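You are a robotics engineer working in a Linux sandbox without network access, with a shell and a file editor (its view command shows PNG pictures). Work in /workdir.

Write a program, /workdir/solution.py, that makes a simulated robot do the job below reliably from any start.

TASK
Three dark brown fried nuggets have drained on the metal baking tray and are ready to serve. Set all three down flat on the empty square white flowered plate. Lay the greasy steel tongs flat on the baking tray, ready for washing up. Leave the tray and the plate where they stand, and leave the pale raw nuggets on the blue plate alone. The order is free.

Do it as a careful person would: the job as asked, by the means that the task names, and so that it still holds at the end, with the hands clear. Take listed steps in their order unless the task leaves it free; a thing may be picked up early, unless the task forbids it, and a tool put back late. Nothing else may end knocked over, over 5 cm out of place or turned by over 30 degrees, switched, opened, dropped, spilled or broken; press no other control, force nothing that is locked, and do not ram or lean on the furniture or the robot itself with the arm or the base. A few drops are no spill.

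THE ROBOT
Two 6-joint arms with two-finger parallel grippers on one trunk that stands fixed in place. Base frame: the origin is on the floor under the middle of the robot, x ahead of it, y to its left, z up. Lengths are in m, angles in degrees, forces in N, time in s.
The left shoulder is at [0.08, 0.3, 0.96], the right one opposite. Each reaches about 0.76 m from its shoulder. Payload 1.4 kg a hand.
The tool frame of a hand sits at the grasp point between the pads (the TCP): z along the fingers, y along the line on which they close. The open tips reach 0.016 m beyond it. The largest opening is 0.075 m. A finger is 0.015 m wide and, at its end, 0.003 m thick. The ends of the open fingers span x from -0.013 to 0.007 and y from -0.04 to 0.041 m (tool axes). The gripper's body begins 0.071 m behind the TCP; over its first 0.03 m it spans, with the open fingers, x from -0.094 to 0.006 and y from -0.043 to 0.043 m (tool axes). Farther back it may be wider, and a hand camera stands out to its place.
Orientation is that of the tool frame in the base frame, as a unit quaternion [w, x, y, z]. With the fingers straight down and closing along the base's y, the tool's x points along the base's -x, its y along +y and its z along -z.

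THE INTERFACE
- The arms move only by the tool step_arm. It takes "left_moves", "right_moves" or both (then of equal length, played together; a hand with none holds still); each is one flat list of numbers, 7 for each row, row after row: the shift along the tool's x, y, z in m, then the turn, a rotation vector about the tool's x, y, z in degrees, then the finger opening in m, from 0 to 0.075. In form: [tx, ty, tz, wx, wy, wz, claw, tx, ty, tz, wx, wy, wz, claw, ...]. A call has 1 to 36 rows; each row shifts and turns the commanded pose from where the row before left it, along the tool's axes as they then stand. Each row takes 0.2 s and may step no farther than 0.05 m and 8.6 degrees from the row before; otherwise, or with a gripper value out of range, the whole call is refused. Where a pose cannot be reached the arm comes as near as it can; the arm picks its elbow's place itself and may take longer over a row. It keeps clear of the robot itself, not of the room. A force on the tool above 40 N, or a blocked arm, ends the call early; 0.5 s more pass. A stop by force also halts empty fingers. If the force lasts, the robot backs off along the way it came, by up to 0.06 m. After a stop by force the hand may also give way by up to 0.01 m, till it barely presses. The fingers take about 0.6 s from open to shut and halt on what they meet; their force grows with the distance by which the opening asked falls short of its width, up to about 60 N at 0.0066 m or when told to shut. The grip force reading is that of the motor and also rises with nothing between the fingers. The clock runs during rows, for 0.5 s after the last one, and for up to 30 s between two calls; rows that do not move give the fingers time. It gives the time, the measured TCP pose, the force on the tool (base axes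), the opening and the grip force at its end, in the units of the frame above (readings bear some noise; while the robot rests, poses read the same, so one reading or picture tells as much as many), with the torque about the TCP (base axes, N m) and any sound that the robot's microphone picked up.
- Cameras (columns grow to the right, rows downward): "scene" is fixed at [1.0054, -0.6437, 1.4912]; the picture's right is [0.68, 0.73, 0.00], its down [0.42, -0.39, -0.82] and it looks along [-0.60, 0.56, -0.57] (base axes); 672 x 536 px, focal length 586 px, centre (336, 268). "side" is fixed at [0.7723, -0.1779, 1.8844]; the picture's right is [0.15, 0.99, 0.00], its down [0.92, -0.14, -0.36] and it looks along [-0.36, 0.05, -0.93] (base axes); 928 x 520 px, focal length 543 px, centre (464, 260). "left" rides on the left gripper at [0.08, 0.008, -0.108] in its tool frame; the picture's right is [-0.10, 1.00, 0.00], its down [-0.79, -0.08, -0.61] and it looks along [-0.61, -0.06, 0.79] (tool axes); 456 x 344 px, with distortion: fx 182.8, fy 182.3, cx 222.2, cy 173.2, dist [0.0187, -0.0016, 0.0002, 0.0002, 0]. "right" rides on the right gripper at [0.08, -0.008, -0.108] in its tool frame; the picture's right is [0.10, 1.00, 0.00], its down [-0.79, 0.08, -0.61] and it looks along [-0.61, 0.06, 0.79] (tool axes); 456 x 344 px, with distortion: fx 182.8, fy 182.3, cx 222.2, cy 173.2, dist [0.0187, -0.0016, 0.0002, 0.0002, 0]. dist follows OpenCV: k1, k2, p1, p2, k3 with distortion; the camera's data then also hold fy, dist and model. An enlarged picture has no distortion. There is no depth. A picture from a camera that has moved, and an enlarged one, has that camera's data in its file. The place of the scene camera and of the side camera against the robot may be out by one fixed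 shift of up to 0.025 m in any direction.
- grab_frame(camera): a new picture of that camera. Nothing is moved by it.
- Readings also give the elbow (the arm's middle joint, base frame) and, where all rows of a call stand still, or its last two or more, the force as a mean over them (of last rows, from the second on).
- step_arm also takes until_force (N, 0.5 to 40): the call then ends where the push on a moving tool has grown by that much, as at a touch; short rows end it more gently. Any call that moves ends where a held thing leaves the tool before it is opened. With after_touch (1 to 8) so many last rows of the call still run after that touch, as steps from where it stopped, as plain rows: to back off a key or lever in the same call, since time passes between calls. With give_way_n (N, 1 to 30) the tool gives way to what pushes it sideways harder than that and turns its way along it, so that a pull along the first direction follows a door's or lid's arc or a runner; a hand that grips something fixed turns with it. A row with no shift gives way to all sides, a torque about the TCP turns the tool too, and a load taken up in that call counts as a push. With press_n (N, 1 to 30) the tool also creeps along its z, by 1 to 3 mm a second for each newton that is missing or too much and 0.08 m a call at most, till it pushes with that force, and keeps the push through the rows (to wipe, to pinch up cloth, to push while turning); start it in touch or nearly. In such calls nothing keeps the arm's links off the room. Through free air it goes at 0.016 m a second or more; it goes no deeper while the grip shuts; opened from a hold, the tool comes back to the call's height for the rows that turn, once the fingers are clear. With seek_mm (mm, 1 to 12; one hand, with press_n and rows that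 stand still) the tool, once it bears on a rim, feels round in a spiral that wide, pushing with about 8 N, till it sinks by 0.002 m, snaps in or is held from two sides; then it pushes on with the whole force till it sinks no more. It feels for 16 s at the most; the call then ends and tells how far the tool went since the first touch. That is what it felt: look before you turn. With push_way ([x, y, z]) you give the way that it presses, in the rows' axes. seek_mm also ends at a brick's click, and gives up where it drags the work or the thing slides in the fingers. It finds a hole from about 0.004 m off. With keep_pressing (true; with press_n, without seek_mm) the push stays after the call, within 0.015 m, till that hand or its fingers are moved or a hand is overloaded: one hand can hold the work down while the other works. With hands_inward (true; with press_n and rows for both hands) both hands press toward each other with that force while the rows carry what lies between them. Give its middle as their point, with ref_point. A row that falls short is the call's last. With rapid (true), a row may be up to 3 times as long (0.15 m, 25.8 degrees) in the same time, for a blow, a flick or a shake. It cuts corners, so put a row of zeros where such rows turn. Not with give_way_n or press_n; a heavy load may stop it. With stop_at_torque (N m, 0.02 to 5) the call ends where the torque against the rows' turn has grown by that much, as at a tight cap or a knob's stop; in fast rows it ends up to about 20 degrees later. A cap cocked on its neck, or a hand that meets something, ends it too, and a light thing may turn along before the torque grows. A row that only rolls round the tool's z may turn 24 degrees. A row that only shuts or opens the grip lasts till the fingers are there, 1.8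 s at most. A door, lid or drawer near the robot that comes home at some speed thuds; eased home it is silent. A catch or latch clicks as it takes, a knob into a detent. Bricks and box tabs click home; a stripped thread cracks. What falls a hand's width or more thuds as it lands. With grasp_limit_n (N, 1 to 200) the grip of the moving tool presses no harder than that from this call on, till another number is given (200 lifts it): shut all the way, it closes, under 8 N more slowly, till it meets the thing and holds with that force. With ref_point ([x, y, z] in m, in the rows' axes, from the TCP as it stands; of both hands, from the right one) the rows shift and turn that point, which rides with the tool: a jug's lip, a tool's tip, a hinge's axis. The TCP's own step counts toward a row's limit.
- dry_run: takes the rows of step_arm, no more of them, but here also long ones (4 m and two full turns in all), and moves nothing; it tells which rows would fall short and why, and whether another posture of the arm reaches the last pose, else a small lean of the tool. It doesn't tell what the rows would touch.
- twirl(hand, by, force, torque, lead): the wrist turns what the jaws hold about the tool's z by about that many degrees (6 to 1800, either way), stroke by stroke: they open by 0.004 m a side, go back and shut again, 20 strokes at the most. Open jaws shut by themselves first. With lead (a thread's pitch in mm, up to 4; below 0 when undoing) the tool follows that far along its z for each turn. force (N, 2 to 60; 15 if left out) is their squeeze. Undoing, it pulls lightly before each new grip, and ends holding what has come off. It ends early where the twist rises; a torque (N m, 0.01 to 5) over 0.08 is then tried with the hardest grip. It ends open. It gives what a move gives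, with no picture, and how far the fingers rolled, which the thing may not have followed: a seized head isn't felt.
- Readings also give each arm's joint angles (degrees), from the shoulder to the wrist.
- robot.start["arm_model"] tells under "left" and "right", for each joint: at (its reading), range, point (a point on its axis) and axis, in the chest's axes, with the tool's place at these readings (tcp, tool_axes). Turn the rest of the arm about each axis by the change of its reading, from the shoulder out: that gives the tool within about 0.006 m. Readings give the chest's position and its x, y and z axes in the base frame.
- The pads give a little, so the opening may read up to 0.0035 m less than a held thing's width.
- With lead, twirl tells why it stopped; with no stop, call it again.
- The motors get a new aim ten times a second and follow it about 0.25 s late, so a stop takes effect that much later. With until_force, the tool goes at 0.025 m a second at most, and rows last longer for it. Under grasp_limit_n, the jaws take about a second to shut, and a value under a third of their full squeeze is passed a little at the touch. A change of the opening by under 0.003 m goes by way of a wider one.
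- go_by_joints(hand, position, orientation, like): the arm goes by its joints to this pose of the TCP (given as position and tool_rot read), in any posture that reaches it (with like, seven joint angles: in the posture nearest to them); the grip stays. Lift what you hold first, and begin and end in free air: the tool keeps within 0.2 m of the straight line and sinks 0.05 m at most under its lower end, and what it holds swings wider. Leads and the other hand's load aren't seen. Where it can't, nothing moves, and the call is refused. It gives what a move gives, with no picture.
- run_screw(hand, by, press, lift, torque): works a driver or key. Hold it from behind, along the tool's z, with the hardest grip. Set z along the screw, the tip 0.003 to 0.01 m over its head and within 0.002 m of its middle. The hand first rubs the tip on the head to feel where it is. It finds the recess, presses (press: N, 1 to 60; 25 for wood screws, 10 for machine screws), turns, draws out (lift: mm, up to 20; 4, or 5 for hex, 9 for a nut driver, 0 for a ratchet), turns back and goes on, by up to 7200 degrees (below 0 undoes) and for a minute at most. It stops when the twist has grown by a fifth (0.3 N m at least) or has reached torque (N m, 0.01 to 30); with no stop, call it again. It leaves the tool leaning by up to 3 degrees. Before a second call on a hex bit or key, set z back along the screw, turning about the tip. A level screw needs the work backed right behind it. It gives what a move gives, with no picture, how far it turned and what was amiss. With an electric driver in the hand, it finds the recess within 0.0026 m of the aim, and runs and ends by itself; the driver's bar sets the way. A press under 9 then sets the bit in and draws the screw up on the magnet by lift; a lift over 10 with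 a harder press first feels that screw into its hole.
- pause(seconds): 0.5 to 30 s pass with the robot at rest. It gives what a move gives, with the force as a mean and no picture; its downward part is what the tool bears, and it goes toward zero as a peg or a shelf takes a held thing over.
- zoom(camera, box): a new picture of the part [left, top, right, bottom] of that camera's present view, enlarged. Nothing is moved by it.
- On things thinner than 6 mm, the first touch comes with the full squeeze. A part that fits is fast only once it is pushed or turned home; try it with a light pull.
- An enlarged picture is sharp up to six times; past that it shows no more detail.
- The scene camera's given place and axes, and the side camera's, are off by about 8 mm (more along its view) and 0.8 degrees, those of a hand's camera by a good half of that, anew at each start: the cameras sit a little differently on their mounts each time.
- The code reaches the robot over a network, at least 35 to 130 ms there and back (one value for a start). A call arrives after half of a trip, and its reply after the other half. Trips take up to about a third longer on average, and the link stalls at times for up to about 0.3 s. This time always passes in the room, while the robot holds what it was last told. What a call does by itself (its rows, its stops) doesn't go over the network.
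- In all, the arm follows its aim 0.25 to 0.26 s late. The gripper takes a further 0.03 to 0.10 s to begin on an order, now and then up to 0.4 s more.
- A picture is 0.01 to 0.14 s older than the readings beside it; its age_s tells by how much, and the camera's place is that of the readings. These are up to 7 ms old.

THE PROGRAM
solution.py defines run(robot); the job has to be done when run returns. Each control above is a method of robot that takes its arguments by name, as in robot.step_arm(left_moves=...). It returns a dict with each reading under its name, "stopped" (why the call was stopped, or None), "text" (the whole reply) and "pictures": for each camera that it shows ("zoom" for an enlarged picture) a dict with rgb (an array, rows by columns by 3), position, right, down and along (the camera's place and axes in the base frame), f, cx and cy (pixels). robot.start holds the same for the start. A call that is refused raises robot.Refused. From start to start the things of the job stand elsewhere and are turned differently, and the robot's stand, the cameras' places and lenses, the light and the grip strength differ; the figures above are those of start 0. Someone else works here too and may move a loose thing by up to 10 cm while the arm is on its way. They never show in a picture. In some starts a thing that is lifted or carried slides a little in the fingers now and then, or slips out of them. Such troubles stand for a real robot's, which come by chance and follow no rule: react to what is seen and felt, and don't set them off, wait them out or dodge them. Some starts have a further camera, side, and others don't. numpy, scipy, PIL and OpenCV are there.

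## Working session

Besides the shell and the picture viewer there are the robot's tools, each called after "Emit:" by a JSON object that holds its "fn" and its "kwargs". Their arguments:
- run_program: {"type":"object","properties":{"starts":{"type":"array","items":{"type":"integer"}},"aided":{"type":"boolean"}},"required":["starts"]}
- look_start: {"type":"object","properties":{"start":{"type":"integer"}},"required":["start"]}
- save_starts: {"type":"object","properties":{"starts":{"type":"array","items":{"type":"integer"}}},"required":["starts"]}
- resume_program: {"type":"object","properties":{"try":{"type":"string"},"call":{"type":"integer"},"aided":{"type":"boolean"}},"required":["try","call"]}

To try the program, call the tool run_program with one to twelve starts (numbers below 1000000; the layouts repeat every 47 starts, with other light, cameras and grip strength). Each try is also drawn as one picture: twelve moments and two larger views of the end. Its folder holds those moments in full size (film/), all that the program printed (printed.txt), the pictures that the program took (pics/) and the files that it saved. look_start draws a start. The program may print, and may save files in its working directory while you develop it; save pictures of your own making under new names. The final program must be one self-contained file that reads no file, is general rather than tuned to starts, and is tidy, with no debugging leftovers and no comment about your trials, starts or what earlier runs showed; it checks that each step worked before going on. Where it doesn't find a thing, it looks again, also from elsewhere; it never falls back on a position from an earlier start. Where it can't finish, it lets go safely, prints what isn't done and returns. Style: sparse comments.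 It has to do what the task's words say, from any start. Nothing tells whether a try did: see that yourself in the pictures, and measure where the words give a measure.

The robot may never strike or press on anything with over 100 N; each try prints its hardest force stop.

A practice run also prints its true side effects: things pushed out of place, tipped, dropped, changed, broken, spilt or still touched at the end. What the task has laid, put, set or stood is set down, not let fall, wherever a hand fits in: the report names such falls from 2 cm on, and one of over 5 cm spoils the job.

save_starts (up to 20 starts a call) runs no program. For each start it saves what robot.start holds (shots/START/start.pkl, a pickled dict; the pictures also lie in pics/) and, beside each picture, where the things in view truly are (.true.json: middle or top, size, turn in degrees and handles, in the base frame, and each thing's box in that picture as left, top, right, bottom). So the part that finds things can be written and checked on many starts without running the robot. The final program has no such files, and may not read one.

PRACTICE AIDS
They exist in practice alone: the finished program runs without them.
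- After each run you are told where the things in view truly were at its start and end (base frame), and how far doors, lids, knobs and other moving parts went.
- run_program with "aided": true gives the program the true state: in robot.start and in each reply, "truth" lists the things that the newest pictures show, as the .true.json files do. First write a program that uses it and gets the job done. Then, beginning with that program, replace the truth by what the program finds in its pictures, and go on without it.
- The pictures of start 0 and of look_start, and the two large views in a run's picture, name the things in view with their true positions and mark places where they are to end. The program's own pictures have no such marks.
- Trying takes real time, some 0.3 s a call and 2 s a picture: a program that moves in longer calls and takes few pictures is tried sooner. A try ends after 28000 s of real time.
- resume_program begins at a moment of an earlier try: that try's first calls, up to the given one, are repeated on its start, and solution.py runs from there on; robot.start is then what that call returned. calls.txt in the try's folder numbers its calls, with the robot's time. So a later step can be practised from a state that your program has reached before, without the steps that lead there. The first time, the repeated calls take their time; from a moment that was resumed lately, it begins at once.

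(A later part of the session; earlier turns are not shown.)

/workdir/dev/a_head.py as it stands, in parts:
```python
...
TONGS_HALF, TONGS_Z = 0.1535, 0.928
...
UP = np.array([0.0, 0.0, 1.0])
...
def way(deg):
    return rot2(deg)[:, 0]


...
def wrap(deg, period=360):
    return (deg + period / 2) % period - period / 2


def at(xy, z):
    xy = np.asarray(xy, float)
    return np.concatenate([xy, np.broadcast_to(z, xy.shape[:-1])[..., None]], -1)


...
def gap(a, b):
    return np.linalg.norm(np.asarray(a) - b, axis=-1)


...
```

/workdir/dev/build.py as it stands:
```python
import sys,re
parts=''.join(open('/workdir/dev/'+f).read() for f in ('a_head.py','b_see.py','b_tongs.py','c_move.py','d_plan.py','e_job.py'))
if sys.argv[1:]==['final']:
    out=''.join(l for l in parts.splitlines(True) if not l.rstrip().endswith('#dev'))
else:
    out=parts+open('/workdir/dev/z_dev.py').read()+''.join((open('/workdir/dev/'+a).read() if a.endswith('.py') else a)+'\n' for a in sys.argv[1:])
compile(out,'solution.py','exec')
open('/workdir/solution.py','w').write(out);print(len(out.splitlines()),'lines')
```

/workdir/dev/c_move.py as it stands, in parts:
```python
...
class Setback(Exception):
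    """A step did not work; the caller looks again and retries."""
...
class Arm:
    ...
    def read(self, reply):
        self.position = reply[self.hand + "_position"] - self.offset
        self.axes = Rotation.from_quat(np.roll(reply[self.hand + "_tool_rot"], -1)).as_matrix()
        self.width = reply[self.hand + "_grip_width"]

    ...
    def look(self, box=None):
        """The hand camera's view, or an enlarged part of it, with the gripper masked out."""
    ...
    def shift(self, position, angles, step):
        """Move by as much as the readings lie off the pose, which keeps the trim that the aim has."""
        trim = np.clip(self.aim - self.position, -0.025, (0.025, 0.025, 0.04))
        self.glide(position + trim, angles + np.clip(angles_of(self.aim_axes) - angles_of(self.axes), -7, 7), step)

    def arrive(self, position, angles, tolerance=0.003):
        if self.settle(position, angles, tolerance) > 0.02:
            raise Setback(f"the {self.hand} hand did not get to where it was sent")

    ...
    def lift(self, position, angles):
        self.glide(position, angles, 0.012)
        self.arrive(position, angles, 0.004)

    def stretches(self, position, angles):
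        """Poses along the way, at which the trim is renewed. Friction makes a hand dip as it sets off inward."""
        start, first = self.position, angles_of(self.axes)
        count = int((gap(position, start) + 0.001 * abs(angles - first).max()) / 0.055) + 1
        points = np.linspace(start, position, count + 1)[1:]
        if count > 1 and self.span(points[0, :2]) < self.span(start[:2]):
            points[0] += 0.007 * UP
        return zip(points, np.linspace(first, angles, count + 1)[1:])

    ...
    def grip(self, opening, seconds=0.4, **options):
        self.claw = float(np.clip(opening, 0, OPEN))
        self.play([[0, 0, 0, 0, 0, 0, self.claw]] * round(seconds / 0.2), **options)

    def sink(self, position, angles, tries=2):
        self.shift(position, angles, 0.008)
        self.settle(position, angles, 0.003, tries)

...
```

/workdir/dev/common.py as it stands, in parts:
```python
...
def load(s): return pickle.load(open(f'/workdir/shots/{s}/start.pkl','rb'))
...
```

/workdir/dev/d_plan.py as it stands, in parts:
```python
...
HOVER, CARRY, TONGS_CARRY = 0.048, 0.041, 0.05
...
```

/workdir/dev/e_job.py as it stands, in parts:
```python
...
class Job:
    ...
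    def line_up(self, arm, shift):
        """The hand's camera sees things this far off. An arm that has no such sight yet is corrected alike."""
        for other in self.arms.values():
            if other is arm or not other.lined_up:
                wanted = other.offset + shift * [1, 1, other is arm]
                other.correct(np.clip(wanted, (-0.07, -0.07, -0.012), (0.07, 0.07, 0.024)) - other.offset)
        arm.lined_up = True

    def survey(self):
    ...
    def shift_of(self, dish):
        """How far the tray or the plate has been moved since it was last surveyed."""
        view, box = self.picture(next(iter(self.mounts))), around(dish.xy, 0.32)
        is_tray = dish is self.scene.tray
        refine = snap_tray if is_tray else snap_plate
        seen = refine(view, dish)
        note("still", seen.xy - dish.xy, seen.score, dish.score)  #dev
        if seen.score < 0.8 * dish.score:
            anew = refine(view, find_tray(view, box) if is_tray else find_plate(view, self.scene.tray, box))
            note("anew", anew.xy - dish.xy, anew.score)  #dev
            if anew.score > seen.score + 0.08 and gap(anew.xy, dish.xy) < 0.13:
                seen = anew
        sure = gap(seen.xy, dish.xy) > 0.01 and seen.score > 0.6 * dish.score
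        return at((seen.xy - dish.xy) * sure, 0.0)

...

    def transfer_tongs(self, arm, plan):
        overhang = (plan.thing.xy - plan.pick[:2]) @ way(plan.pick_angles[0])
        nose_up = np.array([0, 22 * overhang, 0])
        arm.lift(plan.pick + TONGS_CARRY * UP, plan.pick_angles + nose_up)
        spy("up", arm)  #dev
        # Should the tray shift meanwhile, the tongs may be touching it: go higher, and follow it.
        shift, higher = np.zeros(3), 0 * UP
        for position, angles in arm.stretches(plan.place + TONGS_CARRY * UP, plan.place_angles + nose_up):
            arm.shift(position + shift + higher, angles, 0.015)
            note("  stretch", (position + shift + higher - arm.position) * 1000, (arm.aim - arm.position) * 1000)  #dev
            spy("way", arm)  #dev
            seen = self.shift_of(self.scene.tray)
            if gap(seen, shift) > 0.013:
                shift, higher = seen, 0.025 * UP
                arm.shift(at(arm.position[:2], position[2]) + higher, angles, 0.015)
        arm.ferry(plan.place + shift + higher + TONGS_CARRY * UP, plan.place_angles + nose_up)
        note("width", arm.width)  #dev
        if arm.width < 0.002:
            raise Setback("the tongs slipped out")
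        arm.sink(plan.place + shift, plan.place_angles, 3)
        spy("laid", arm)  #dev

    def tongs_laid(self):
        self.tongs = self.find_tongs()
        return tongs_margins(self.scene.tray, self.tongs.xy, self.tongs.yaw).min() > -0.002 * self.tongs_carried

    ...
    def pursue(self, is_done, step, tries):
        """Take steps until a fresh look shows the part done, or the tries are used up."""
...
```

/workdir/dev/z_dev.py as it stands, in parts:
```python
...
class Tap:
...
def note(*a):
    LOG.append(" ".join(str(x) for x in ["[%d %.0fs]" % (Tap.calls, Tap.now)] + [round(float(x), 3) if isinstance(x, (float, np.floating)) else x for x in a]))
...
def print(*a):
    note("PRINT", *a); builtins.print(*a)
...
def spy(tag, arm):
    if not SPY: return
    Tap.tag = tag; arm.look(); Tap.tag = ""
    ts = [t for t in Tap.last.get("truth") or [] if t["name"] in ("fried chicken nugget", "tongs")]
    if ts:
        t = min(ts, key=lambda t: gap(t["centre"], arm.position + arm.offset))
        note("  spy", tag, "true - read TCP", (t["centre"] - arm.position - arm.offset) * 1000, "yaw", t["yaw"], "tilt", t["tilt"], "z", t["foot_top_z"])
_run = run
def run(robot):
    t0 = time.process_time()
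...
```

```bash
cd /workdir/dev; R="019_start974 019_start1265" python3 sumry.py; awk '/TONGS/{f=1} f' ../runs/019_start974/log.txt | cut -c1-230 | head -80
```

```text
019_start1265 
   @7 Pr1.5(99,36,0) s[20,11,-6]0.87 Pr1.7(91,40,0) s[4,-6,3]0.90 w47 still[-0,1]0.45/0.72 w47 
   @40 Pr2.1(83,40,-4) s[-1,-4,-2]0.96 w46 still[0,0]0.44/0.71 anew[-10,-271]0.34 w46 
   @68 Pr3.8(72,40,-12) s[3,3,-2]0.94 w48 <<the right hand was stopped: stopped in row 5 (right hand): the held thing left the tool; t>> 
   @86 Pr3.5(46,40,0) s[5,3,-3]0.98 w53 w53 
   @113 
   Tside 0.55/0.60 m-138 Pl1.7(1,43,0) i[5,17]-1/0.33 Pl1.9(0,46,0) h[-5,-7]0/0.39 w11 w11 still[-0,0]0.46/0.62 w11 REACH 
   Tside 0.67/0.65 m26 
   @154 <<Done: the nuggets are on the plate and the tongs on the tray.>> END cpu 67.365
019_start974 
   @7 Pr1.8(91,40,0) s[19,15,-11]0.87 s[-1,-1,2]0.87 w48 still[-0,-0]0.51/0.73 anew[-1,21]0.29 w48 
   @41 Pr1.6(85,36,-4) s[3,-7,3]0.97 w47 w47 
   @67 Pr3.5(72,40,-8) s[2,2,-3]0.94 w50 w50 
   @90 
   Tside 0.50/0.55 m-191 Pl2.0(7,43,0) i[7,-6]-3/0.69 Pl2.1(4,43,0) h[10,5]0/0.54 w13 w13 still[-1,-11]0.53/0.63 still[-3,-34]0.18/0.63 anew[-13,-43]0.47 still[-27,8]0.05/0.63 anew[-58,-143]0.41 w13 
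   Tside 0.59/0.56 m-80 Pr2.5(-21,40,0) i[12,-8]2/0.58 Pr2.4(-19,37,0) h[8,-1]0/0.46 w14 w14 still[0,1]0.37/0.54 still[-1,1]0.40/0.54 w14 
   Tside 0.63/0.71 m24 
   @175 <<Done: the nuggets are on the plate and the tongs on the tray.>> END cpu 73.624
[92 157s] TONGS side rough 0.50 [0.012 0.262] 7.244 0.553 margin [ 0.01  -0.191  0.036  0.353]
[92 157s] PLAN left 2.027 pick [0.53  0.169 0.931] [ 7.244 43.     0.   ] skew 0 place [ 0.519 -0.047  0.935] [-23.769  43.      0.   ] grip at -0.067
[95 179s]   settled 1 [-0.451 -0.028  0.476] [-0.019 -0.408  0.052] aim [ 0.149 -0.028 -6.324]
[96 179s] inspect [ 0.007 -0.006] -2.945 0.695 [-0.01  -1.585  1.156]
[96 179s] PLAN left 2.113 pick [0.53  0.173 0.931] [ 4.299 43.     0.   ] skew 0 place [ 0.521 -0.044  0.935] [-26.714  43.      0.   ] grip at -0.068
[99 189s]   settled 1 [-0.068  0.271 -1.524] [ 0.129 -0.324  0.054] aim [ 0.332  0.371 -4.824]
[100 189s] hover [0.01  0.005] 0.324 0.54 0.004 [ 0.008  4.044 -0.145]
[102 194s]   settled 0 [-0.592  0.481 -1.296] [-0.194 -0.106  0.172] aim [ 0.265  0.343 -6.249]
[105 198s]   settled 1 [ 0.408 -0.019 -4.987] [ 0.086 -0.328 -0.053] aim [  0.39    0.586 -12.   ]
[106 200s] width 0.013
[107 201s] width 0.013
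[109 205s]   settled 1 [1.808 0.681 1.2  ] [ 0.086  0.54  -0.03 ] aim [ 6.108 -3.719 20.6  ]
[110 206s]   stretch [ -2.344  -0.979 -15.032] [ 5.573 -4.017  6.768]
[111 206s] still [-0.     0.001] 0.618 0.627
[112 209s]   stretch [ -7.288  -0.758 -11.964] [-1.716 -4.776 -5.196]
[113 209s] still [0. 0.] 0.619 0.627
[114 211s]   stretch [-11.532 -14.438  -9.296] [-13.248 -19.213 -14.491]
[115 211s] still [-0.001 -0.011] 0.526 0.627
[116 213s]   stretch [-15.777 -14.817  -7.227] [-29.025 -34.03  -21.719]
[117 213s] still [-0.003 -0.034] 0.182 0.627
[117 213s] anew [-0.013 -0.043] 0.473
[119 218s]   stretch [-1.909 -8.914 11.741] [-26.909 -33.914  -1.705]
[120 218s] still [-0.027  0.008] 0.051 0.627
[120 218s] anew [-0.058 -0.143] 0.406
[126 228s]   settled 3 [-1.021  1.004 -0.459] [-0.136 -0.359  0.166] aim [ 6.117 -1.285  8.798]
[126 228s] width 0.013
[130 234s]   settled 2 [  0.079  -0.796 -10.859] [ 0.013  0.727 -0.165] aim [-16.066  12.53  -12.   ]
[135 244s] view [] side Thing(xy=array([ 0.529, -0.229]), yaw=-20.496028933105826, score=0.5388767123222351, lift=0.0)
[136 244s] TONGS side rough 0.59 [-0.007  0.171] -20.799 0.558 margin [ 0.031 -0.08   0.017  0.261]
[136 244s] PLAN right 2.528 pick [ 0.498 -0.034  0.932] [-20.799  40.      0.   ] skew 0 place [ 0.431 -0.242  0.936] [ 3.504 40.     0.   ] grip at -0.09
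[139 263s]   settled 1 [-1.632 -0.581 -1.982] [ 0.089 -0.53  -0.343] aim [ 1.768  1.519 12.518]
[140 263s] inspect [ 0.012 -0.008] 2.131 0.584 [ 0.    -1.277 -2.288]
[140 263s] PLAN right 2.365 pick [ 0.497 -0.037  0.932] [-18.668  37.      0.   ] skew 0 place [ 0.431 -0.246  0.936] [ 5.635 37.     0.   ] grip at -0.09
[142 271s]   settled 1 [ 0.316 -0.458 -0.148] [-0.077 -0.102  0.072] aim [ 1.216  0.242 -4.748]
[143 271s] hover [ 0.008 -0.001] 0.259 0.462 -0.002 [0.002 0.084 1.015]
[147 278s]   settled 2 [-0.268  0.615 -1.579] [-0.37  -0.128 -0.445] aim [ 0.396 -0.986  9.947]
[150 282s]   settled 1 [ -0.868  -0.885 -14.679] [ 0.081 -0.806 -0.338] aim [ -1.008  -1.741 -12.   ]
[151 284s] width 0.014
[152 285s] width 0.014
[155 290s]   settled 2 [-1.368 -0.085 -1.   ] [ 0.041 -0.298 -0.323] aim [ 5.664  1.23  19.2  ]
[156 291s]   stretch [ 0.327 -1.283 -2.015] [ 4.624 -0.138 16.185]
[157 291s] still [0.    0.001] 0.368 0.539
[157 291s] anew [-0.     0.001] 0.366
[158 294s]   stretch [ 2.054  0.835 -0.629] [ 6.678  0.697 15.556]
[159 294s] still [-0.001  0.001] 0.403 0.539
[159 294s] anew [-0.001  0.001] 0.388
[160 296s]   stretch [ 0.282 -0.048 -1.144] [ 6.96   0.649 14.412]
[161 296s] still [-0.     0.001] 0.488 0.539
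[162 298s]   stretch [-0.491 -0.23  -1.959] [ 6.469  0.419 12.453]
[163 298s] still [0. 0.] 0.477 0.539
[164 300s]   stretch [1.136 0.087 0.026] [ 7.605  0.506 12.479]
[165 300s] still [-0.     0.001] 0.478 0.539
[166 302s]   settled 0 [ 1.036  0.187 -0.074] [-0.063  0.136 -0.301] aim [ 7.605  0.506 12.479]
[166 302s] width 0.014
[168 305s]   settled 1 [-0.264  0.687 -1.974] [-0.091 -0.474  0.248] aim [8.277 0.68  4.032]
[173 313s] view [] side Thing(xy=array([ 0.529, -0.229]), yaw=-20.304490771079614, score=0.5513827204704285, lift=0.0)
[174 313s] TONGS side rough 0.63 [-0.002 -0.017] 6.63 0.714 margin [0.03  0.041 0.035 0.024]
[175 313s] view [] side Thing(xy=array([ 0.529, -0.229]), yaw=-20.30558131030449, score=0.5504080653190613, lift=0.0)
[175 313s] SCENE tray [ 0.529 -0.229] -20.306 0.55 plate [ 0.508 -0.496] 0.019 0.643 offset [array([0.031, 0.006, 0.001]), array([ 0.031, -0.005, -0.007])]
[175 313s]    nuggets on plate frame [(array([0.017, 0.039]), 74, 0.89), (array([ 0.048, -0.033]), 12, 0.87), (array([-0.021, -0.037]), 48, 0.87)]
[175 313s] PRINT Done: the nuggets are on the plate and the tongs on the tray.
[175 313s] END cpu 73.624
```

View /workdir/runs/019_start974/film.png

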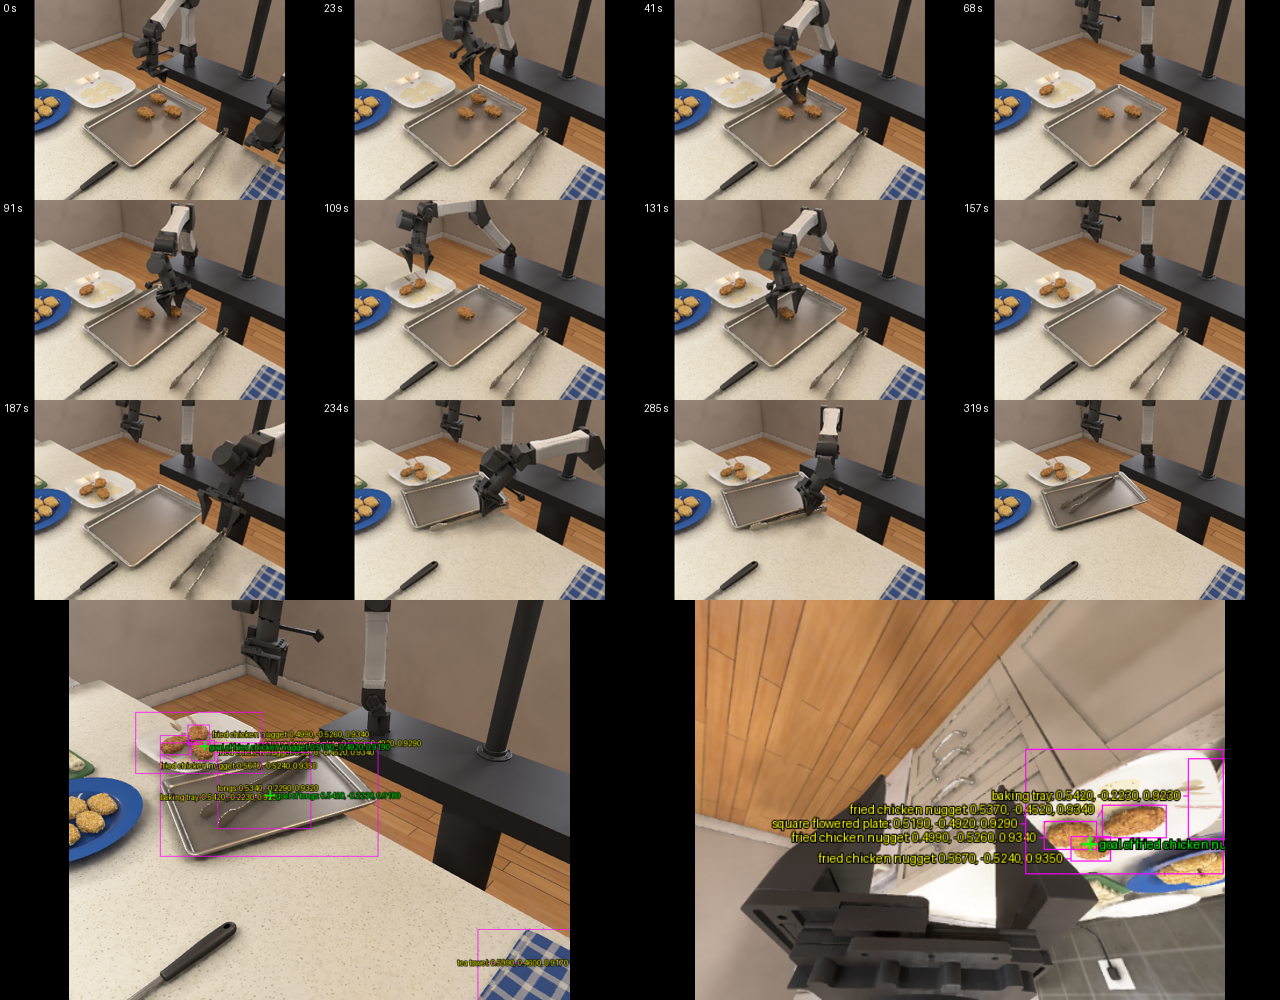

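```bash
cd /workdir/dev; ls ../runs/019_start974/film ../runs/019_start974/pics | head -60 | tr '\n' ' '; python3 - <<'E'
import pickle,numpy as np,cv2
K=pickle.load(open('/workdir/runs/019_start974/kept.pkl','rb'))
ims=[]
for k in K:
    if 92<=k['call']<=120 and k['tag']=='side':
        p=k['pic'];ax=np.array([p['right'],p['down'],p['along']]);d=(np.array([.6,.04,.93])-p['position'])@ax.T
        u,v=int(p['cx']+p['f']*d[0]/d[2]),int(p['cy']+p['f']*d[1]/d[2])
        im=np.pad(p['rgb'],((200,200),(200,200),(0,0)))[v+200-130:v+200+130,u+200-130:u+200+130]
        im=cv2.resize(im,None,fx=1.7,fy=1.7,interpolation=cv2.INTER_CUBIC);cv2.putText(im,str(k['call']),(5,20),0,.7,(255,0,0),2);ims.append(im)
ims=ims[:6]+[ims[0]*0]*(6-len(ims))
cv2.imwrite('/workdir/view/a.png',np.vstack([np.hstack(ims[:3]),np.hstack(ims[3:6])])[...,::-1])
E
```

```text
../runs/019_start974/film: 00_0s.png 01_23s.png 02_41s.png 03_68s.png 04_91s.png 05_109s.png 06_131s.png 07_157s.png 08_187s.png 09_234s.png 10_285s.png 11_319s.png  ../runs/019_start974/pics: 000_left.json 000_left.png 000_right.json 000_right.png 000_scene.json 000_scene.png 000_side.json 000_side.png 009_side.json 009_side.png 014_right.json 014_right.png 018_right.json 018_right.png 043_side.json 043_side.png 051_side.json 051_side.png 056_right.json 056_right.png 076_side.json 076_side.png 083_side.json 083_side.png 089_right.json 089_right.png 104_side.json 104_side.png 112_side.json 112_side.png 113_side.json 113_side.png 114_zoom.json 114_zoom.png 120_left.json 120_left.png 125_left.json 125_left.png 137_side.json 137_side.png 140_side.json 140_side.png 142_side.json 142_side.png 144_side.json 
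```

View /workdir/view/a.png

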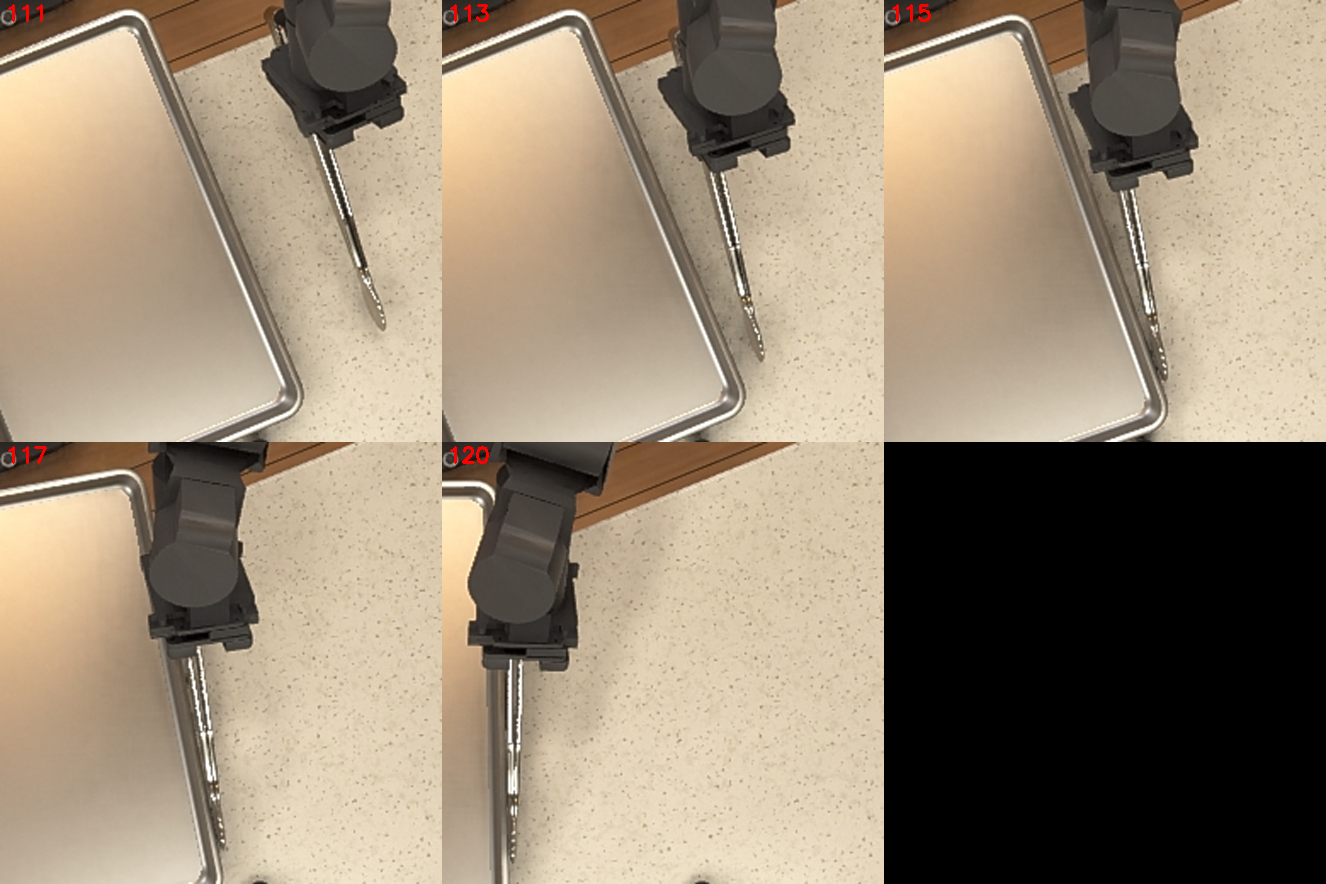

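```bash
cd /workdir/dev; sed -n '126,146p' ../runs/019_start974/calls.txt | tr '\n' ';'; cat > ../solution.py <<'E'
def run(robot):
    r = robot.grab_frame(camera="left")
    print([(t["centre"], t["yaw"], t["tilt"], t["foot_top_z"]) for t in r["truth"] if t["name"] == "tongs"])
    print(r["left_position"], r["left_tool_rot"], r["left_force"], r["left_ft_torque"], r["left_grip_width"], r["left_grip_force"])
E
```

```text
126 227.5 s step_arm;127 230.3 s step_arm;128 231.7 s step_arm;129 232.9 s step_arm;130 233.9 s step_arm;131 235.7 s step_arm;132 237.7 s step_arm;133 238.7 s step_arm;134 243.7 s step_arm;135 243.8 s grab_frame;136 251.6 s zoom;137 260.7 s step_arm;138 261.7 s step_arm;139 263.0 s step_arm;140 263.1 s grab_frame;141 269.6 s step_arm;142 270.7 s step_arm;143 270.8 s grab_frame;144 273.5 s step_arm;145 275.1 s step_arm;146 276.5 s step_arm;
```

Emit:
{"fn": "resume_program", "kwargs": {"try": "019_start974", "call": 135, "aided": true}}

```text
start 974: the program crashed; ended at 243 s after 1 calls; force stops 0; side effects: baking sheet was pushed out of place; nugget plate was pushed out of place; picture: runs/020_start974/film.png
truly, at the start (base frame, m): fried chicken nugget middle [0.49, -0.13, 0.934], turned -90.0 degrees; nugget plate top [0.605, -0.36, 0.919], turned -90.0 degrees; fried chicken nugget middle [0.51, -0.03, 0.933], turned -90.0 degrees; fried chicken nugget middle [0.59, -0.1, 0.933], turned -90.0 degrees; tongs middle [0.611, 0.194, 0.927], turned 7.0 degrees; baking sheet top [0.6, -0.08, 0.918], turned 0.0 degrees; tea towel middle [0.599, 0.46, 0.917]; square flowered plate middle [0.605, -0.36, 0.929], turned -90.0 degrees; baking tray middle [0.6, -0.08, 0.923], turned 0.0 degrees; kitchen scale tare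 button middle [0.769, 0.325, 0.933], slid to -0.0 (shut 0.0, open 0.002); left cupboard door middle [0.522, 0.195, 0.513], turned to 0.0 degrees (shut 0.0, open 108.0); right cupboard door middle [0.522, -0.261, 0.513], turned to 0.0 degrees (shut 0.0, open 108.0)
truly, at the end (base frame, m): fried chicken nugget middle [0.574, -0.525, 0.935], turned -180.0 degrees; nugget plate top [0.526, -0.493, 0.919], turned -91.0 degrees; fried chicken nugget middle [0.505, -0.525, 0.934], turned -135.0 degrees; fried chicken nugget middle [0.544, -0.452, 0.934], turned -114.0 degrees; tongs middle [0.598, -0.048, 0.927], turned -21.0 degrees; baking sheet top [0.542, -0.222, 0.918], turned -21.0 degrees; square flowered plate middle [0.526, -0.493, 0.929], turned -91.0 degrees; tea towel middle [0.599, 0.46, 0.917]; baking tray middle [0.542, -0.222, 0.923], turned -21.0 degrees
truly, parts that move: kitchen scale tare button slides from 0 (shut) to 2 (open) mm: -0 at the start, -0 to -0 on the way, -0 at the end; left cupboard door turns from 0 (shut) to 108 (open) degrees: 0 at the start, 0 to 0 on the way, 0 at the end; right cupboard door turns from 0 (shut) to 108 (open) degrees: 0 at the start, 0 to 0 on the way, 0 at the end
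[([0.598, -0.048, 0.927], -21.0, 2, [0.907, 0.946])]
Traceback (most recent call last):
  File "solution.py", line 4, in run
    print(r["left_position"], r["left_tool_rot"], r["left_force"], r["left_ft_torque"], r["left_grip_width"], r["left_grip_force"])
          ~^^^^^^^^^^^^^^^^^
KeyError: 'left_position'
```

Emit:
{"fn": "resume_program", "kwargs": {"try": "019_start974", "call": 139, "aided": true}}

```text
start 974: the program crashed; ended at 262 s after 1 calls; force stops 0; side effects: baking sheet was pushed out of place; nugget plate was pushed out of place; picture: runs/021_start974/film.png
truly, at the start (base frame, m): fried chicken nugget middle [0.49, -0.13, 0.934], turned -90.0 degrees; nugget plate top [0.605, -0.36, 0.919], turned -90.0 degrees; fried chicken nugget middle [0.51, -0.03, 0.933], turned -90.0 degrees; fried chicken nugget middle [0.59, -0.1, 0.933], turned -90.0 degrees; tongs middle [0.611, 0.194, 0.927], turned 7.0 degrees; baking sheet top [0.6, -0.08, 0.918], turned 0.0 degrees; tea towel middle [0.599, 0.46, 0.917]; square flowered plate middle [0.605, -0.36, 0.929], turned -90.0 degrees; baking tray middle [0.6, -0.08, 0.923], turned 0.0 degrees; kitchen scale tare button middle [0.769, 0.325, 0.933], slid to -0.0 (shut 0.0, open 0.002); left cupboard door middle [0.522, 0.195, 0.513], turned to 0.0 degrees (shut 0.0, open 108.0); right cupboard door middle [0.522, -0.261, 0.513], turned to 0.0 degrees (shut 0.0, open 108.0)
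truly, at the end (base frame, m): fried chicken nugget middle [0.574, -0.525, 0.935], turned -180.0 degrees; nugget plate top [0.526, -0.493, 0.919], turned -91.0 degrees; fried chicken nugget middle [0.505, -0.525, 0.934], turned -135.0 degrees; fried chicken nugget middle [0.544, -0.452, 0.934], turned -114.0 degrees; tongs middle [0.598, -0.048, 0.927], turned -21.0 degrees; baking sheet top [0.542, -0.222, 0.918], turned -21.0 degrees; baking tray middle [0.542, -0.222, 0.923], turned -21.0 degrees; tea towel middle [0.599, 0.46, 0.917]; kitchen scale tare button middle [0.769, 0.325, 0.933], slid to -0.0 (shut 0.0, open 0.002)
truly, parts that move: kitchen scale tare button slides from 0 (shut) to 2 (open) mm: -0 at the start, -0 to -0 on the way, -0 at the end; left cupboard door turns from 0 (shut) to 108 (open) degrees: 0 at the start, 0 to 0 on the way, 0 at the end; right cupboard door turns from 0 (shut) to 108 (open) degrees: 0 at the start, 0 to 0 on the way, 0 at the end
[([0.598, -0.048, 0.927], -21.0, 2, [0.907, 0.946])]
Traceback (most recent call last):
  File "solution.py", line 4, in run
    print(r["left_position"], r["left_tool_rot"], r["left_force"], r["left_ft_torque"], r["left_grip_width"], r["left_grip_force"])
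          ~^^^^^^^^^^^^^^^^^
KeyError: 'left_position'
```

```bash
cd /workdir/dev; cat > ../solution.py <<'E'
def run(robot):
    r = robot.grab_frame(camera="left")
    print([(t["centre"], t["yaw"], t["tilt"], t["foot_top_z"]) for t in r["truth"] if t["name"] == "tongs"])
    r = robot.start
    print(r["left_position"], r["left_tool_rot"], r["left_force"], r["left_ft_torque"], r["left_grip_width"], r["left_grip_force"])
E
```

```text
(no output)
```

Emit:
{"fn": "resume_program", "kwargs": {"try": "019_start974", "call": 110, "aided": true}}

```text
start 974: the program ran to its end; ended at 205 s after 1 calls; force stops 0; side effects: tongs is still touched; tongs/arm is still touched; tongs doesn't lie flat; picture: runs/022_start974/film.png
truly, at the start (base frame, m): fried chicken nugget middle [0.49, -0.13, 0.934], turned -90.0 degrees; nugget plate top [0.605, -0.36, 0.919], turned -90.0 degrees; fried chicken nugget middle [0.51, -0.03, 0.933], turned -90.0 degrees; fried chicken nugget middle [0.59, -0.1, 0.933], turned -90.0 degrees; tongs middle [0.611, 0.194, 0.927], turned 7.0 degrees; baking sheet top [0.6, -0.08, 0.918], turned 0.0 degrees; tea towel middle [0.599, 0.46, 0.917]; square flowered plate middle [0.605, -0.36, 0.929], turned -90.0 degrees; baking tray middle [0.6, -0.08, 0.923], turned 0.0 degrees; kitchen scale tare button middle [0.769, 0.325, 0.933], slid to -0.0 (shut 0.0, open 0.002); left cupboard door middle [0.522, 0.195, 0.513], turned to 0.0 degrees (shut 0.0, open 108.0); right cupboard door middle [0.522, -0.261, 0.513], turned to 0.0 degrees (shut 0.0, open 108.0)
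truly, at the end (base frame, m): fried chicken nugget middle [0.654, -0.392, 0.935], turned -179.0 degrees; nugget plate top [0.605, -0.36, 0.919], turned -90.0 degrees; fried chicken nugget middle [0.585, -0.393, 0.934], turned -134.0 degrees; fried chicken nugget middle [0.623, -0.319, 0.934], turned -113.0 degrees; tongs middle [0.61, 0.136, 0.978], turned -4.0 degrees; baking sheet top [0.6, -0.08, 0.918], turned 0.0 degrees; baking tray middle [0.6, -0.08, 0.923], turned 0.0 degrees; kitchen scale tare button middle [0.769, 0.325, 0.933], slid to -0.0 (shut 0.0, open 0.002); tea towel middle [0.599, 0.46, 0.917]; kitchen scale middle [0.855, 0.38, 0.923], turned -90.0 degrees; square flowered plate middle [0.605, -0.36, 0.929], turned -90.0 degrees; skimmer middle [0.98, 0.0, 0.923], turned 0.0 degrees
truly, parts that move: kitchen scale tare button slides from 0 (shut) to 2 (open) mm: -0 at the start, -0 to -0 on the way, -0 at the end; left cupboard door turns from 0 (shut) to 108 (open) degrees: 0 at the start, 0 to 0 on the way, 0 at the end; right cupboard door turns from 0 (shut) to 108 (open) degrees: 0 at the start, 0 to 0 on the way, 0 at the end
[([0.61, 0.136, 0.978], -4.0, 19, [0.914, 1.042])]
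[0.5601, 0.136, 0.9962] [0.394, 0.007, 0.919, -0.011] [-6.3, 3.2, -3.6] [-0.03, -0.08, 0.05] 0.0127 50.2
```

Emit:
{"fn": "resume_program", "kwargs": {"try": "019_start974", "call": 112, "aided": true}}

```text
start 974: the program ran to its end; ended at 208 s after 1 calls; force stops 0; side effects: tongs is still touched; tongs/arm is still touched; tongs doesn't lie flat; picture: runs/023_start974/film.png
truly, at the start (base frame, m): fried chicken nugget middle [0.49, -0.13, 0.934], turned -90.0 degrees; nugget plate top [0.605, -0.36, 0.919], turned -90.0 degrees; fried chicken nugget middle [0.51, -0.03, 0.933], turned -90.0 degrees; fried chicken nugget middle [0.59, -0.1, 0.933], turned -90.0 degrees; tongs middle [0.611, 0.194, 0.927], turned 7.0 degrees; baking sheet top [0.6, -0.08, 0.918], turned 0.0 degrees; tea towel middle [0.599, 0.46, 0.917]; square flowered plate middle [0.605, -0.36, 0.929], turned -90.0 degrees; baking tray middle [0.6, -0.08, 0.923], turned 0.0 degrees; kitchen scale tare button middle [0.769, 0.325, 0.933], slid to -0.0 (shut 0.0, open 0.002); left cupboard door middle [0.522, 0.195, 0.513], turned to 0.0 degrees (shut 0.0, open 108.0); right cupboard door middle [0.522, -0.261, 0.513], turned to 0.0 degrees (shut 0.0, open 108.0)
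truly, at the end (base frame, m): fried chicken nugget middle [0.654, -0.392, 0.935], turned -179.0 degrees; nugget plate top [0.605, -0.36, 0.919], turned -90.0 degrees; fried chicken nugget middle [0.585, -0.393, 0.934], turned -134.0 degrees; fried chicken nugget middle [0.623, -0.319, 0.934], turned -113.0 degrees; tongs middle [0.614, 0.087, 0.976], turned -10.0 degrees; baking sheet top [0.6, -0.08, 0.918], turned 0.0 degrees; baking tray middle [0.6, -0.08, 0.923], turned 0.0 degrees; kitchen scale tare button middle [0.769, 0.325, 0.933], slid to -0.0 (shut 0.0, open 0.002); tea towel middle [0.599, 0.46, 0.917]; square flowered plate middle [0.605, -0.36, 0.929], turned -90.0 degrees; kitchen scale middle [0.855, 0.38, 0.923], turned -90.0 degrees; skimmer middle [0.98, 0.0, 0.923], turned 0.0 degrees
truly, parts that move: kitchen scale tare button slides from 0 (shut) to 2 (open) mm: -0 at the start, -0 to -0 on the way, -0 at the end; left cupboard door turns from 0 (shut) to 108 (open) degrees: 0 at the start, 0 to 0 on the way, 0 at the end; right cupboard door turns from 0 (shut) to 108 (open) degrees: 0 at the start, 0 to 0 on the way, 0 at the end
[([0.614, 0.087, 0.976], -10.0, 18, [0.914, 1.038])]
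[0.5636, 0.0918, 0.9937] [0.398, 0.057, 0.915, -0.028] [-5.5, 3.6, -2.2] [-0.02, -0.21, 0.11] 0.0127 50.2
```

```bash
cd /workdir/dev; ls ../runs/022_start974/pics | tail -4; python3 - <<'E'
import pickle,numpy as np,cv2,glob
ims=[]
def add(rgb,txt):
    im=np.ascontiguousarray(rgb[:300,70:380]); im=cv2.resize(im,None,fx=1.06,fy=1.06,interpolation=cv2.INTER_CUBIC);cv2.putText(im,txt,(5,20),0,.55,(255,0,0),2);ims.append(im)
for r in ('022','023'):
    f=sorted(glob.glob(f'/workdir/runs/{r}_start974/pics/*left.png'))[-1];add(cv2.imread(f)[...,::-1],r)
for run,idx in (('017_start8',(0,1,4)),('017_start5',(0,-2,-1)),('015_start38',(0,3)),('015_start86',(0,3))):
    K=pickle.load(open(f'/workdir/runs/{run}/kept.pkl','rb'))
    c0=[k['call'] for k in K if k['tag']=='hover'][0]
    W=[k for k in K if k['call']>c0 and k['tag'] in('up','way')]
    for i in idx:
        t=[t for t in W[i]['truth'] if t['name']=='tongs'][0];add(W[i]['pic']['rgb'],'%s %d tilt %s'%(run[9:],W[i]['call'],t['tilt']))
cv2.imwrite('/workdir/view/a.png',np.vstack([np.hstack(ims[i:i+4]) for i in (0,4,8)])[...,::-1])
E
```

```text
138_left.json
138_left.png
```

View /workdir/view/a.png

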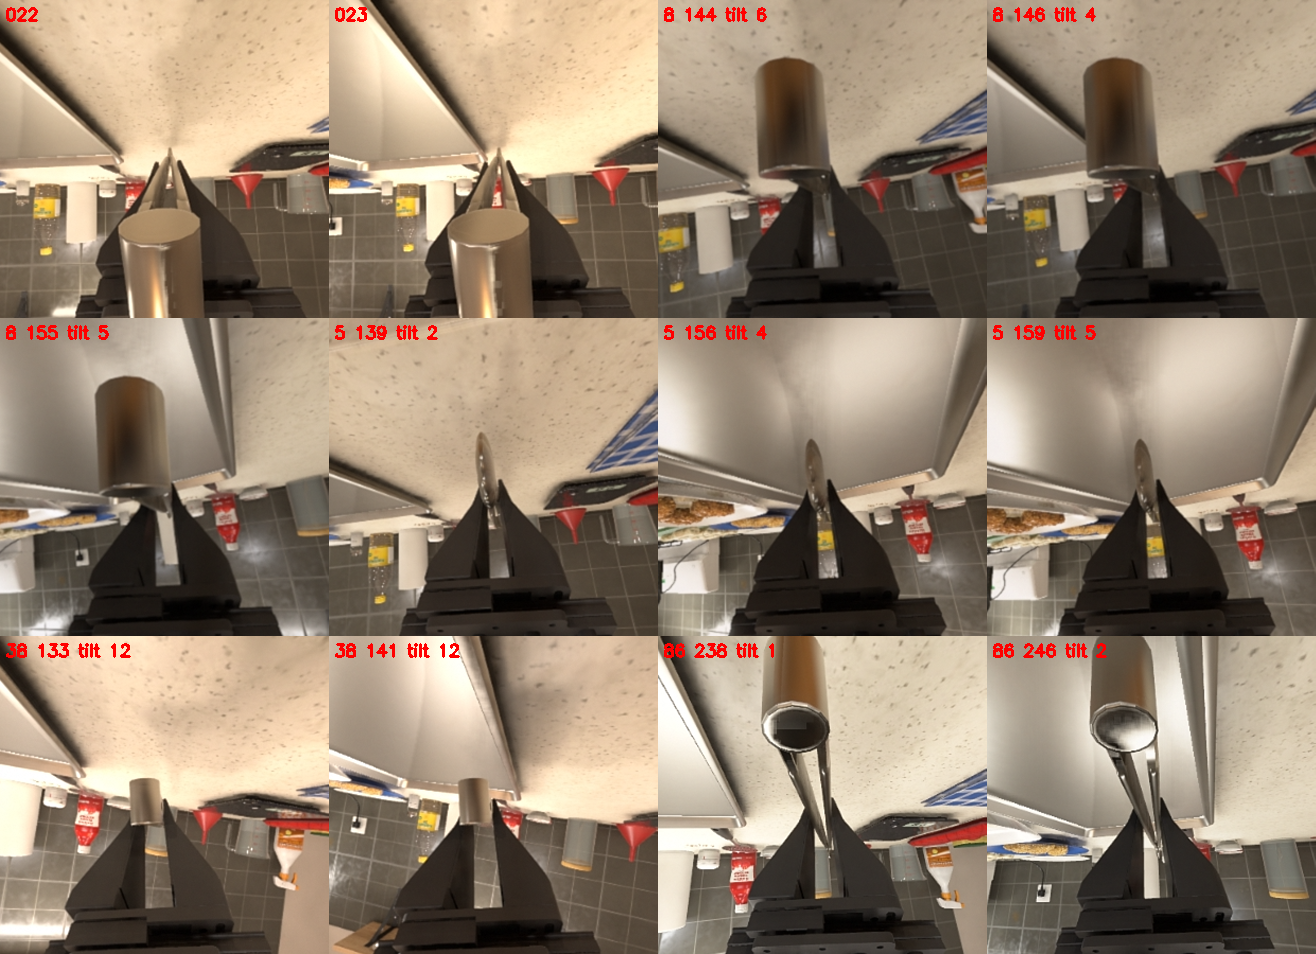

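```bash
cd /workdir/dev; python3 - <<'E'
import glob,re,numpy as np
for d in sorted(glob.glob('/workdir/runs/01[5-9]_*')):
    L=open(d+'/log.txt').read()
    S=re.findall(r'stretch \[(.*?)\] \[(.*?)\]',L)
    print(d[14:].ljust(14),' '.join('%3.0f/%3.0f'%(float(a.split()[2]),float(b.split()[2])) for a,b in S))
E
```

```text
015_start12     11/ 23  -3/ 20  -2/ 18  -0/ 18  -1/ 17
015_start38      8/ 25   0/ 25   1/ 26  -1/ 25   2/ 27
015_start42     -3/ 30  -1/ 29   0/ 29  -0/ 29  -1/ 28
015_start85     11/ 28  -0/ 27   1/ 28  -0/ 28
015_start86     11/ 44   6/ 46   5/ 45  -5/ 35
017_start10     -4/ 25  -1/ 23  -1/ 22  -1/ 21  -6/ 16
017_start3     -11/ 11  -2/  9  -0/  9   1/  9  -1/  9  -2/  7
017_start4      -0/ 22  -3/ 20 -13/  7   1/  8  -1/  8
017_start5     -12/  9   1/  9  -1/  8   1/  9  -2/  7  -0/  7
017_start6      -5/ 22  -1/ 21  -0/ 21  -1/ 20  -8/ 11  -2/  9
017_start8     -14/  9   0/  9  -1/  8   0/  9   1/  9
018_start105    12/ 22  -4/ 18  -2/ 16  -1/ 15  -9/  6  -3/  3
018_start154    -2/ 21  -1/ 20 -10/ 10   0/ 10  -1/  9  -1/  9
018_start203     2/ 25  -4/ 21 -10/ 11  -2/  9  -1/  9  -2/  7
018_start251     3/ 17  -1/ 16   1/ 17   1/ 18   1/ 19
018_start299    -0/ 22  -3/ 19  -3/ 15  -6/  9  -3/  6
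018_start347    -3/ 22  -6/ 16  -8/  8   0/  8   0/  8   2/ 11
018_start396     3/ 20  -0/ 20  -4/ 16  -9/  7  -1/  6   1/  7
018_start445    10/ 20   0/ 20  -0/ 20  -0/ 20 -10/ 10
018_start494     6/ 17  -2/ 16   1/ 17  -7/ 10  -5/  5
018_start542    11/ 18   1/ 19  -0/ 19  -1/ 18   0/ 18  -8/ 10
018_start590    12/ 22  -2/ 19   3/ 23 -12/ 10  -1/  9
018_start638     5/ 18   0/ 18  -1/ 17  -1/ 17   1/ 18   1/ 18
019_start1069   -2/ 25  -2/ 23  -0/ 23  -1/ 22  -1/ 21 -10/ 11   1/ 12
019_start1117   10/ 18   0/ 19  -1/ 18  -0/ 17  -7/ 11  -4/  6
019_start1165    3/ 24  -2/ 22  -6/ 16  -6/ 10
019_start1216    9/ 16   1/ 17  -4/ 13  -2/ 11  -2/  9
019_start1265   -8/ 15  -6/ 10  -0/ 10   0/ 10  -3/  7
019_start686    -9/  6  -0/  6  -1/  5  -0/  5  -2/  3
019_start734     8/ 20   1/ 21  -1/ 20  -1/ 19  -5/ 14  -7/  8
019_start782     7/ 16  -2/ 14  -1/ 13  -6/  7  -2/  6  -1/  5
019_start830   -14/  8  -1/  7  -0/  7  -0/  7
019_start878   -10/ 15  -3/ 13  -2/ 10   1/ 11  -2/ 10  -0/ 10
019_start926     4/ 21  -2/ 19   1/ 20  -2/ 18   1/ 19 -10/  9
019_start974   -15/  7 -12/ -5  -9/-14  -7/-22  12/ -2  -2/ 16  -1/ 16  -1/ 14  -2/ 12   0/ 12
```

```bash
cd /workdir/dev
python3 - <<'E'
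def sub(f,a,b):
    s=open(f).read(); assert s.count(a)==1,(f,a,s.count(a)); open(f,'w').write(s.replace(a,b))
sub('c_move.py','''    def stretches(self, position, angles):''','''    def stretches(self, position, angles, length=0.055, overhang=0.06):''')
sub('c_move.py','''int((gap(position, start) + 0.001 * abs(angles - first).max()) / 0.055) + 1''','''int((gap(position, start) + overhang * np.radians(abs(angles - first).max())) / length) + 1''')
s=open('e_job.py').read()
i=s.index('    def transfer_tongs(');j=s.index('    def tongs_laid(')
s=s[:i]+'''    def transfer_tongs(self, arm, plan):
        overhang = (plan.thing.xy - plan.pick[:2]) @ way(plan.pick_angles[0])
        nose_up = np.array([0, 22 * overhang, 0])
        over = plan.place + TONGS_CARRY * UP, plan.place_angles + nose_up
        Tap.tag = "held"  #dev
        arm.look()
        Tap.kept[-1].update(overhang=overhang, pick=plan.pick + arm.offset, angles=plan.pick_angles)  #dev
        arm.lift(plan.pick + TONGS_CARRY * UP, plan.pick_angles + nose_up)
        for position, angles in arm.stretches(*over, 0.04, TONGS_HALF + overhang):
            provoke(arm)  #dev
            spy("way", arm)  #dev
            arm.shift(position, angles, 0.015)
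            note("  stretch", (position - arm.position) * 1000, (arm.aim - arm.position) * 1000)  #dev
            if self.shift_of(self.scene.tray).any():
                raise Setback("the tray has shifted")
        arm.arrive(*over)
        note("width", arm.width)  #dev
        if arm.width < 0.002:
            raise Setback("the tongs slipped out")
        arm.sink(plan.place, plan.place_angles, 3)
        spy("laid", arm)  #dev

'''+s[j:]
open('e_job.py','w').write(s)
sub('e_job.py','''note("still", seen.xy - dish.xy, seen.score, dish.score)''','''note("still", seen.xy - dish.xy, seen.score, dish.score, "yaw", wrap(seen.yaw - dish.yaw, 90))''')
sub('e_job.py','''gap(seen.xy, dish.xy) > 0.01 and''','''gap(seen.xy, dish.xy) > 0.007 and''')
sub('z_dev.py','''_run = run
''','''def provoke(arm):
    Tap.step = getattr(Tap, "step", -1) + 1
    if Tap.step in PROVOKE:
        arm.grip(0, 0.6, grasp_limit_n=PROVOKE[Tap.step]); arm.grip(0, 1.2, grasp_limit_n=200); note("provoked", arm.width)
PROVOKE = {}
_run = run
''')
E
cat > p3.py <<'E'
def PROBE(robot):
    job = Job(robot)
    job.survey()
    T = robot.start["truth"]
    tray = np.array([x for x in T if x["name"] == "baking tray"][0]["centre"][:2])
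    job.line_up(job.arms["right"], at(tray - job.scene.tray.xy, 0.0))
    job.scene = job.scene._replace(nuggets=[])
    def transfer(arm, plan):
        overhang = (plan.thing.xy - plan.pick[:2]) @ way(plan.pick_angles[0])
        nose_up = np.array([0, 22 * overhang, 0])
        Tap.tag = "held"; arm.look()
        Tap.kept[-1].update(overhang=overhang, pick=plan.pick + arm.offset, angles=plan.pick_angles)
        arm.lift(plan.pick + TONGS_CARRY * UP, plan.pick_angles + nose_up); spy("way", arm)
        for k, pose in enumerate(arm.stretches(plan.place + TONGS_CARRY * UP, plan.place_angles + nose_up, 0.04, TONGS_HALF + overhang)):
            arm.shift(*pose, 0.015)
            if k % 2: spy("way", arm)
        for n in (30, 20, 14, 10, 7, 4):
            arm.grip(0, 0.6, grasp_limit_n=n); note("provoked", n, arm.width); spy("weak", arm)
            if [t for t in Tap.last["truth"] if t["name"] == "tongs"][0]["foot_top_z"][0] < .921: break
        raise SystemError
    job.transfer_tongs = transfer; job.put_back = None
    try: job.pursue(job.tongs_laid, job.lay_tongs, 2)
    except SystemError: pass
E
python3 build.py SPY=True p3.py
```

```text
1440 lines
```

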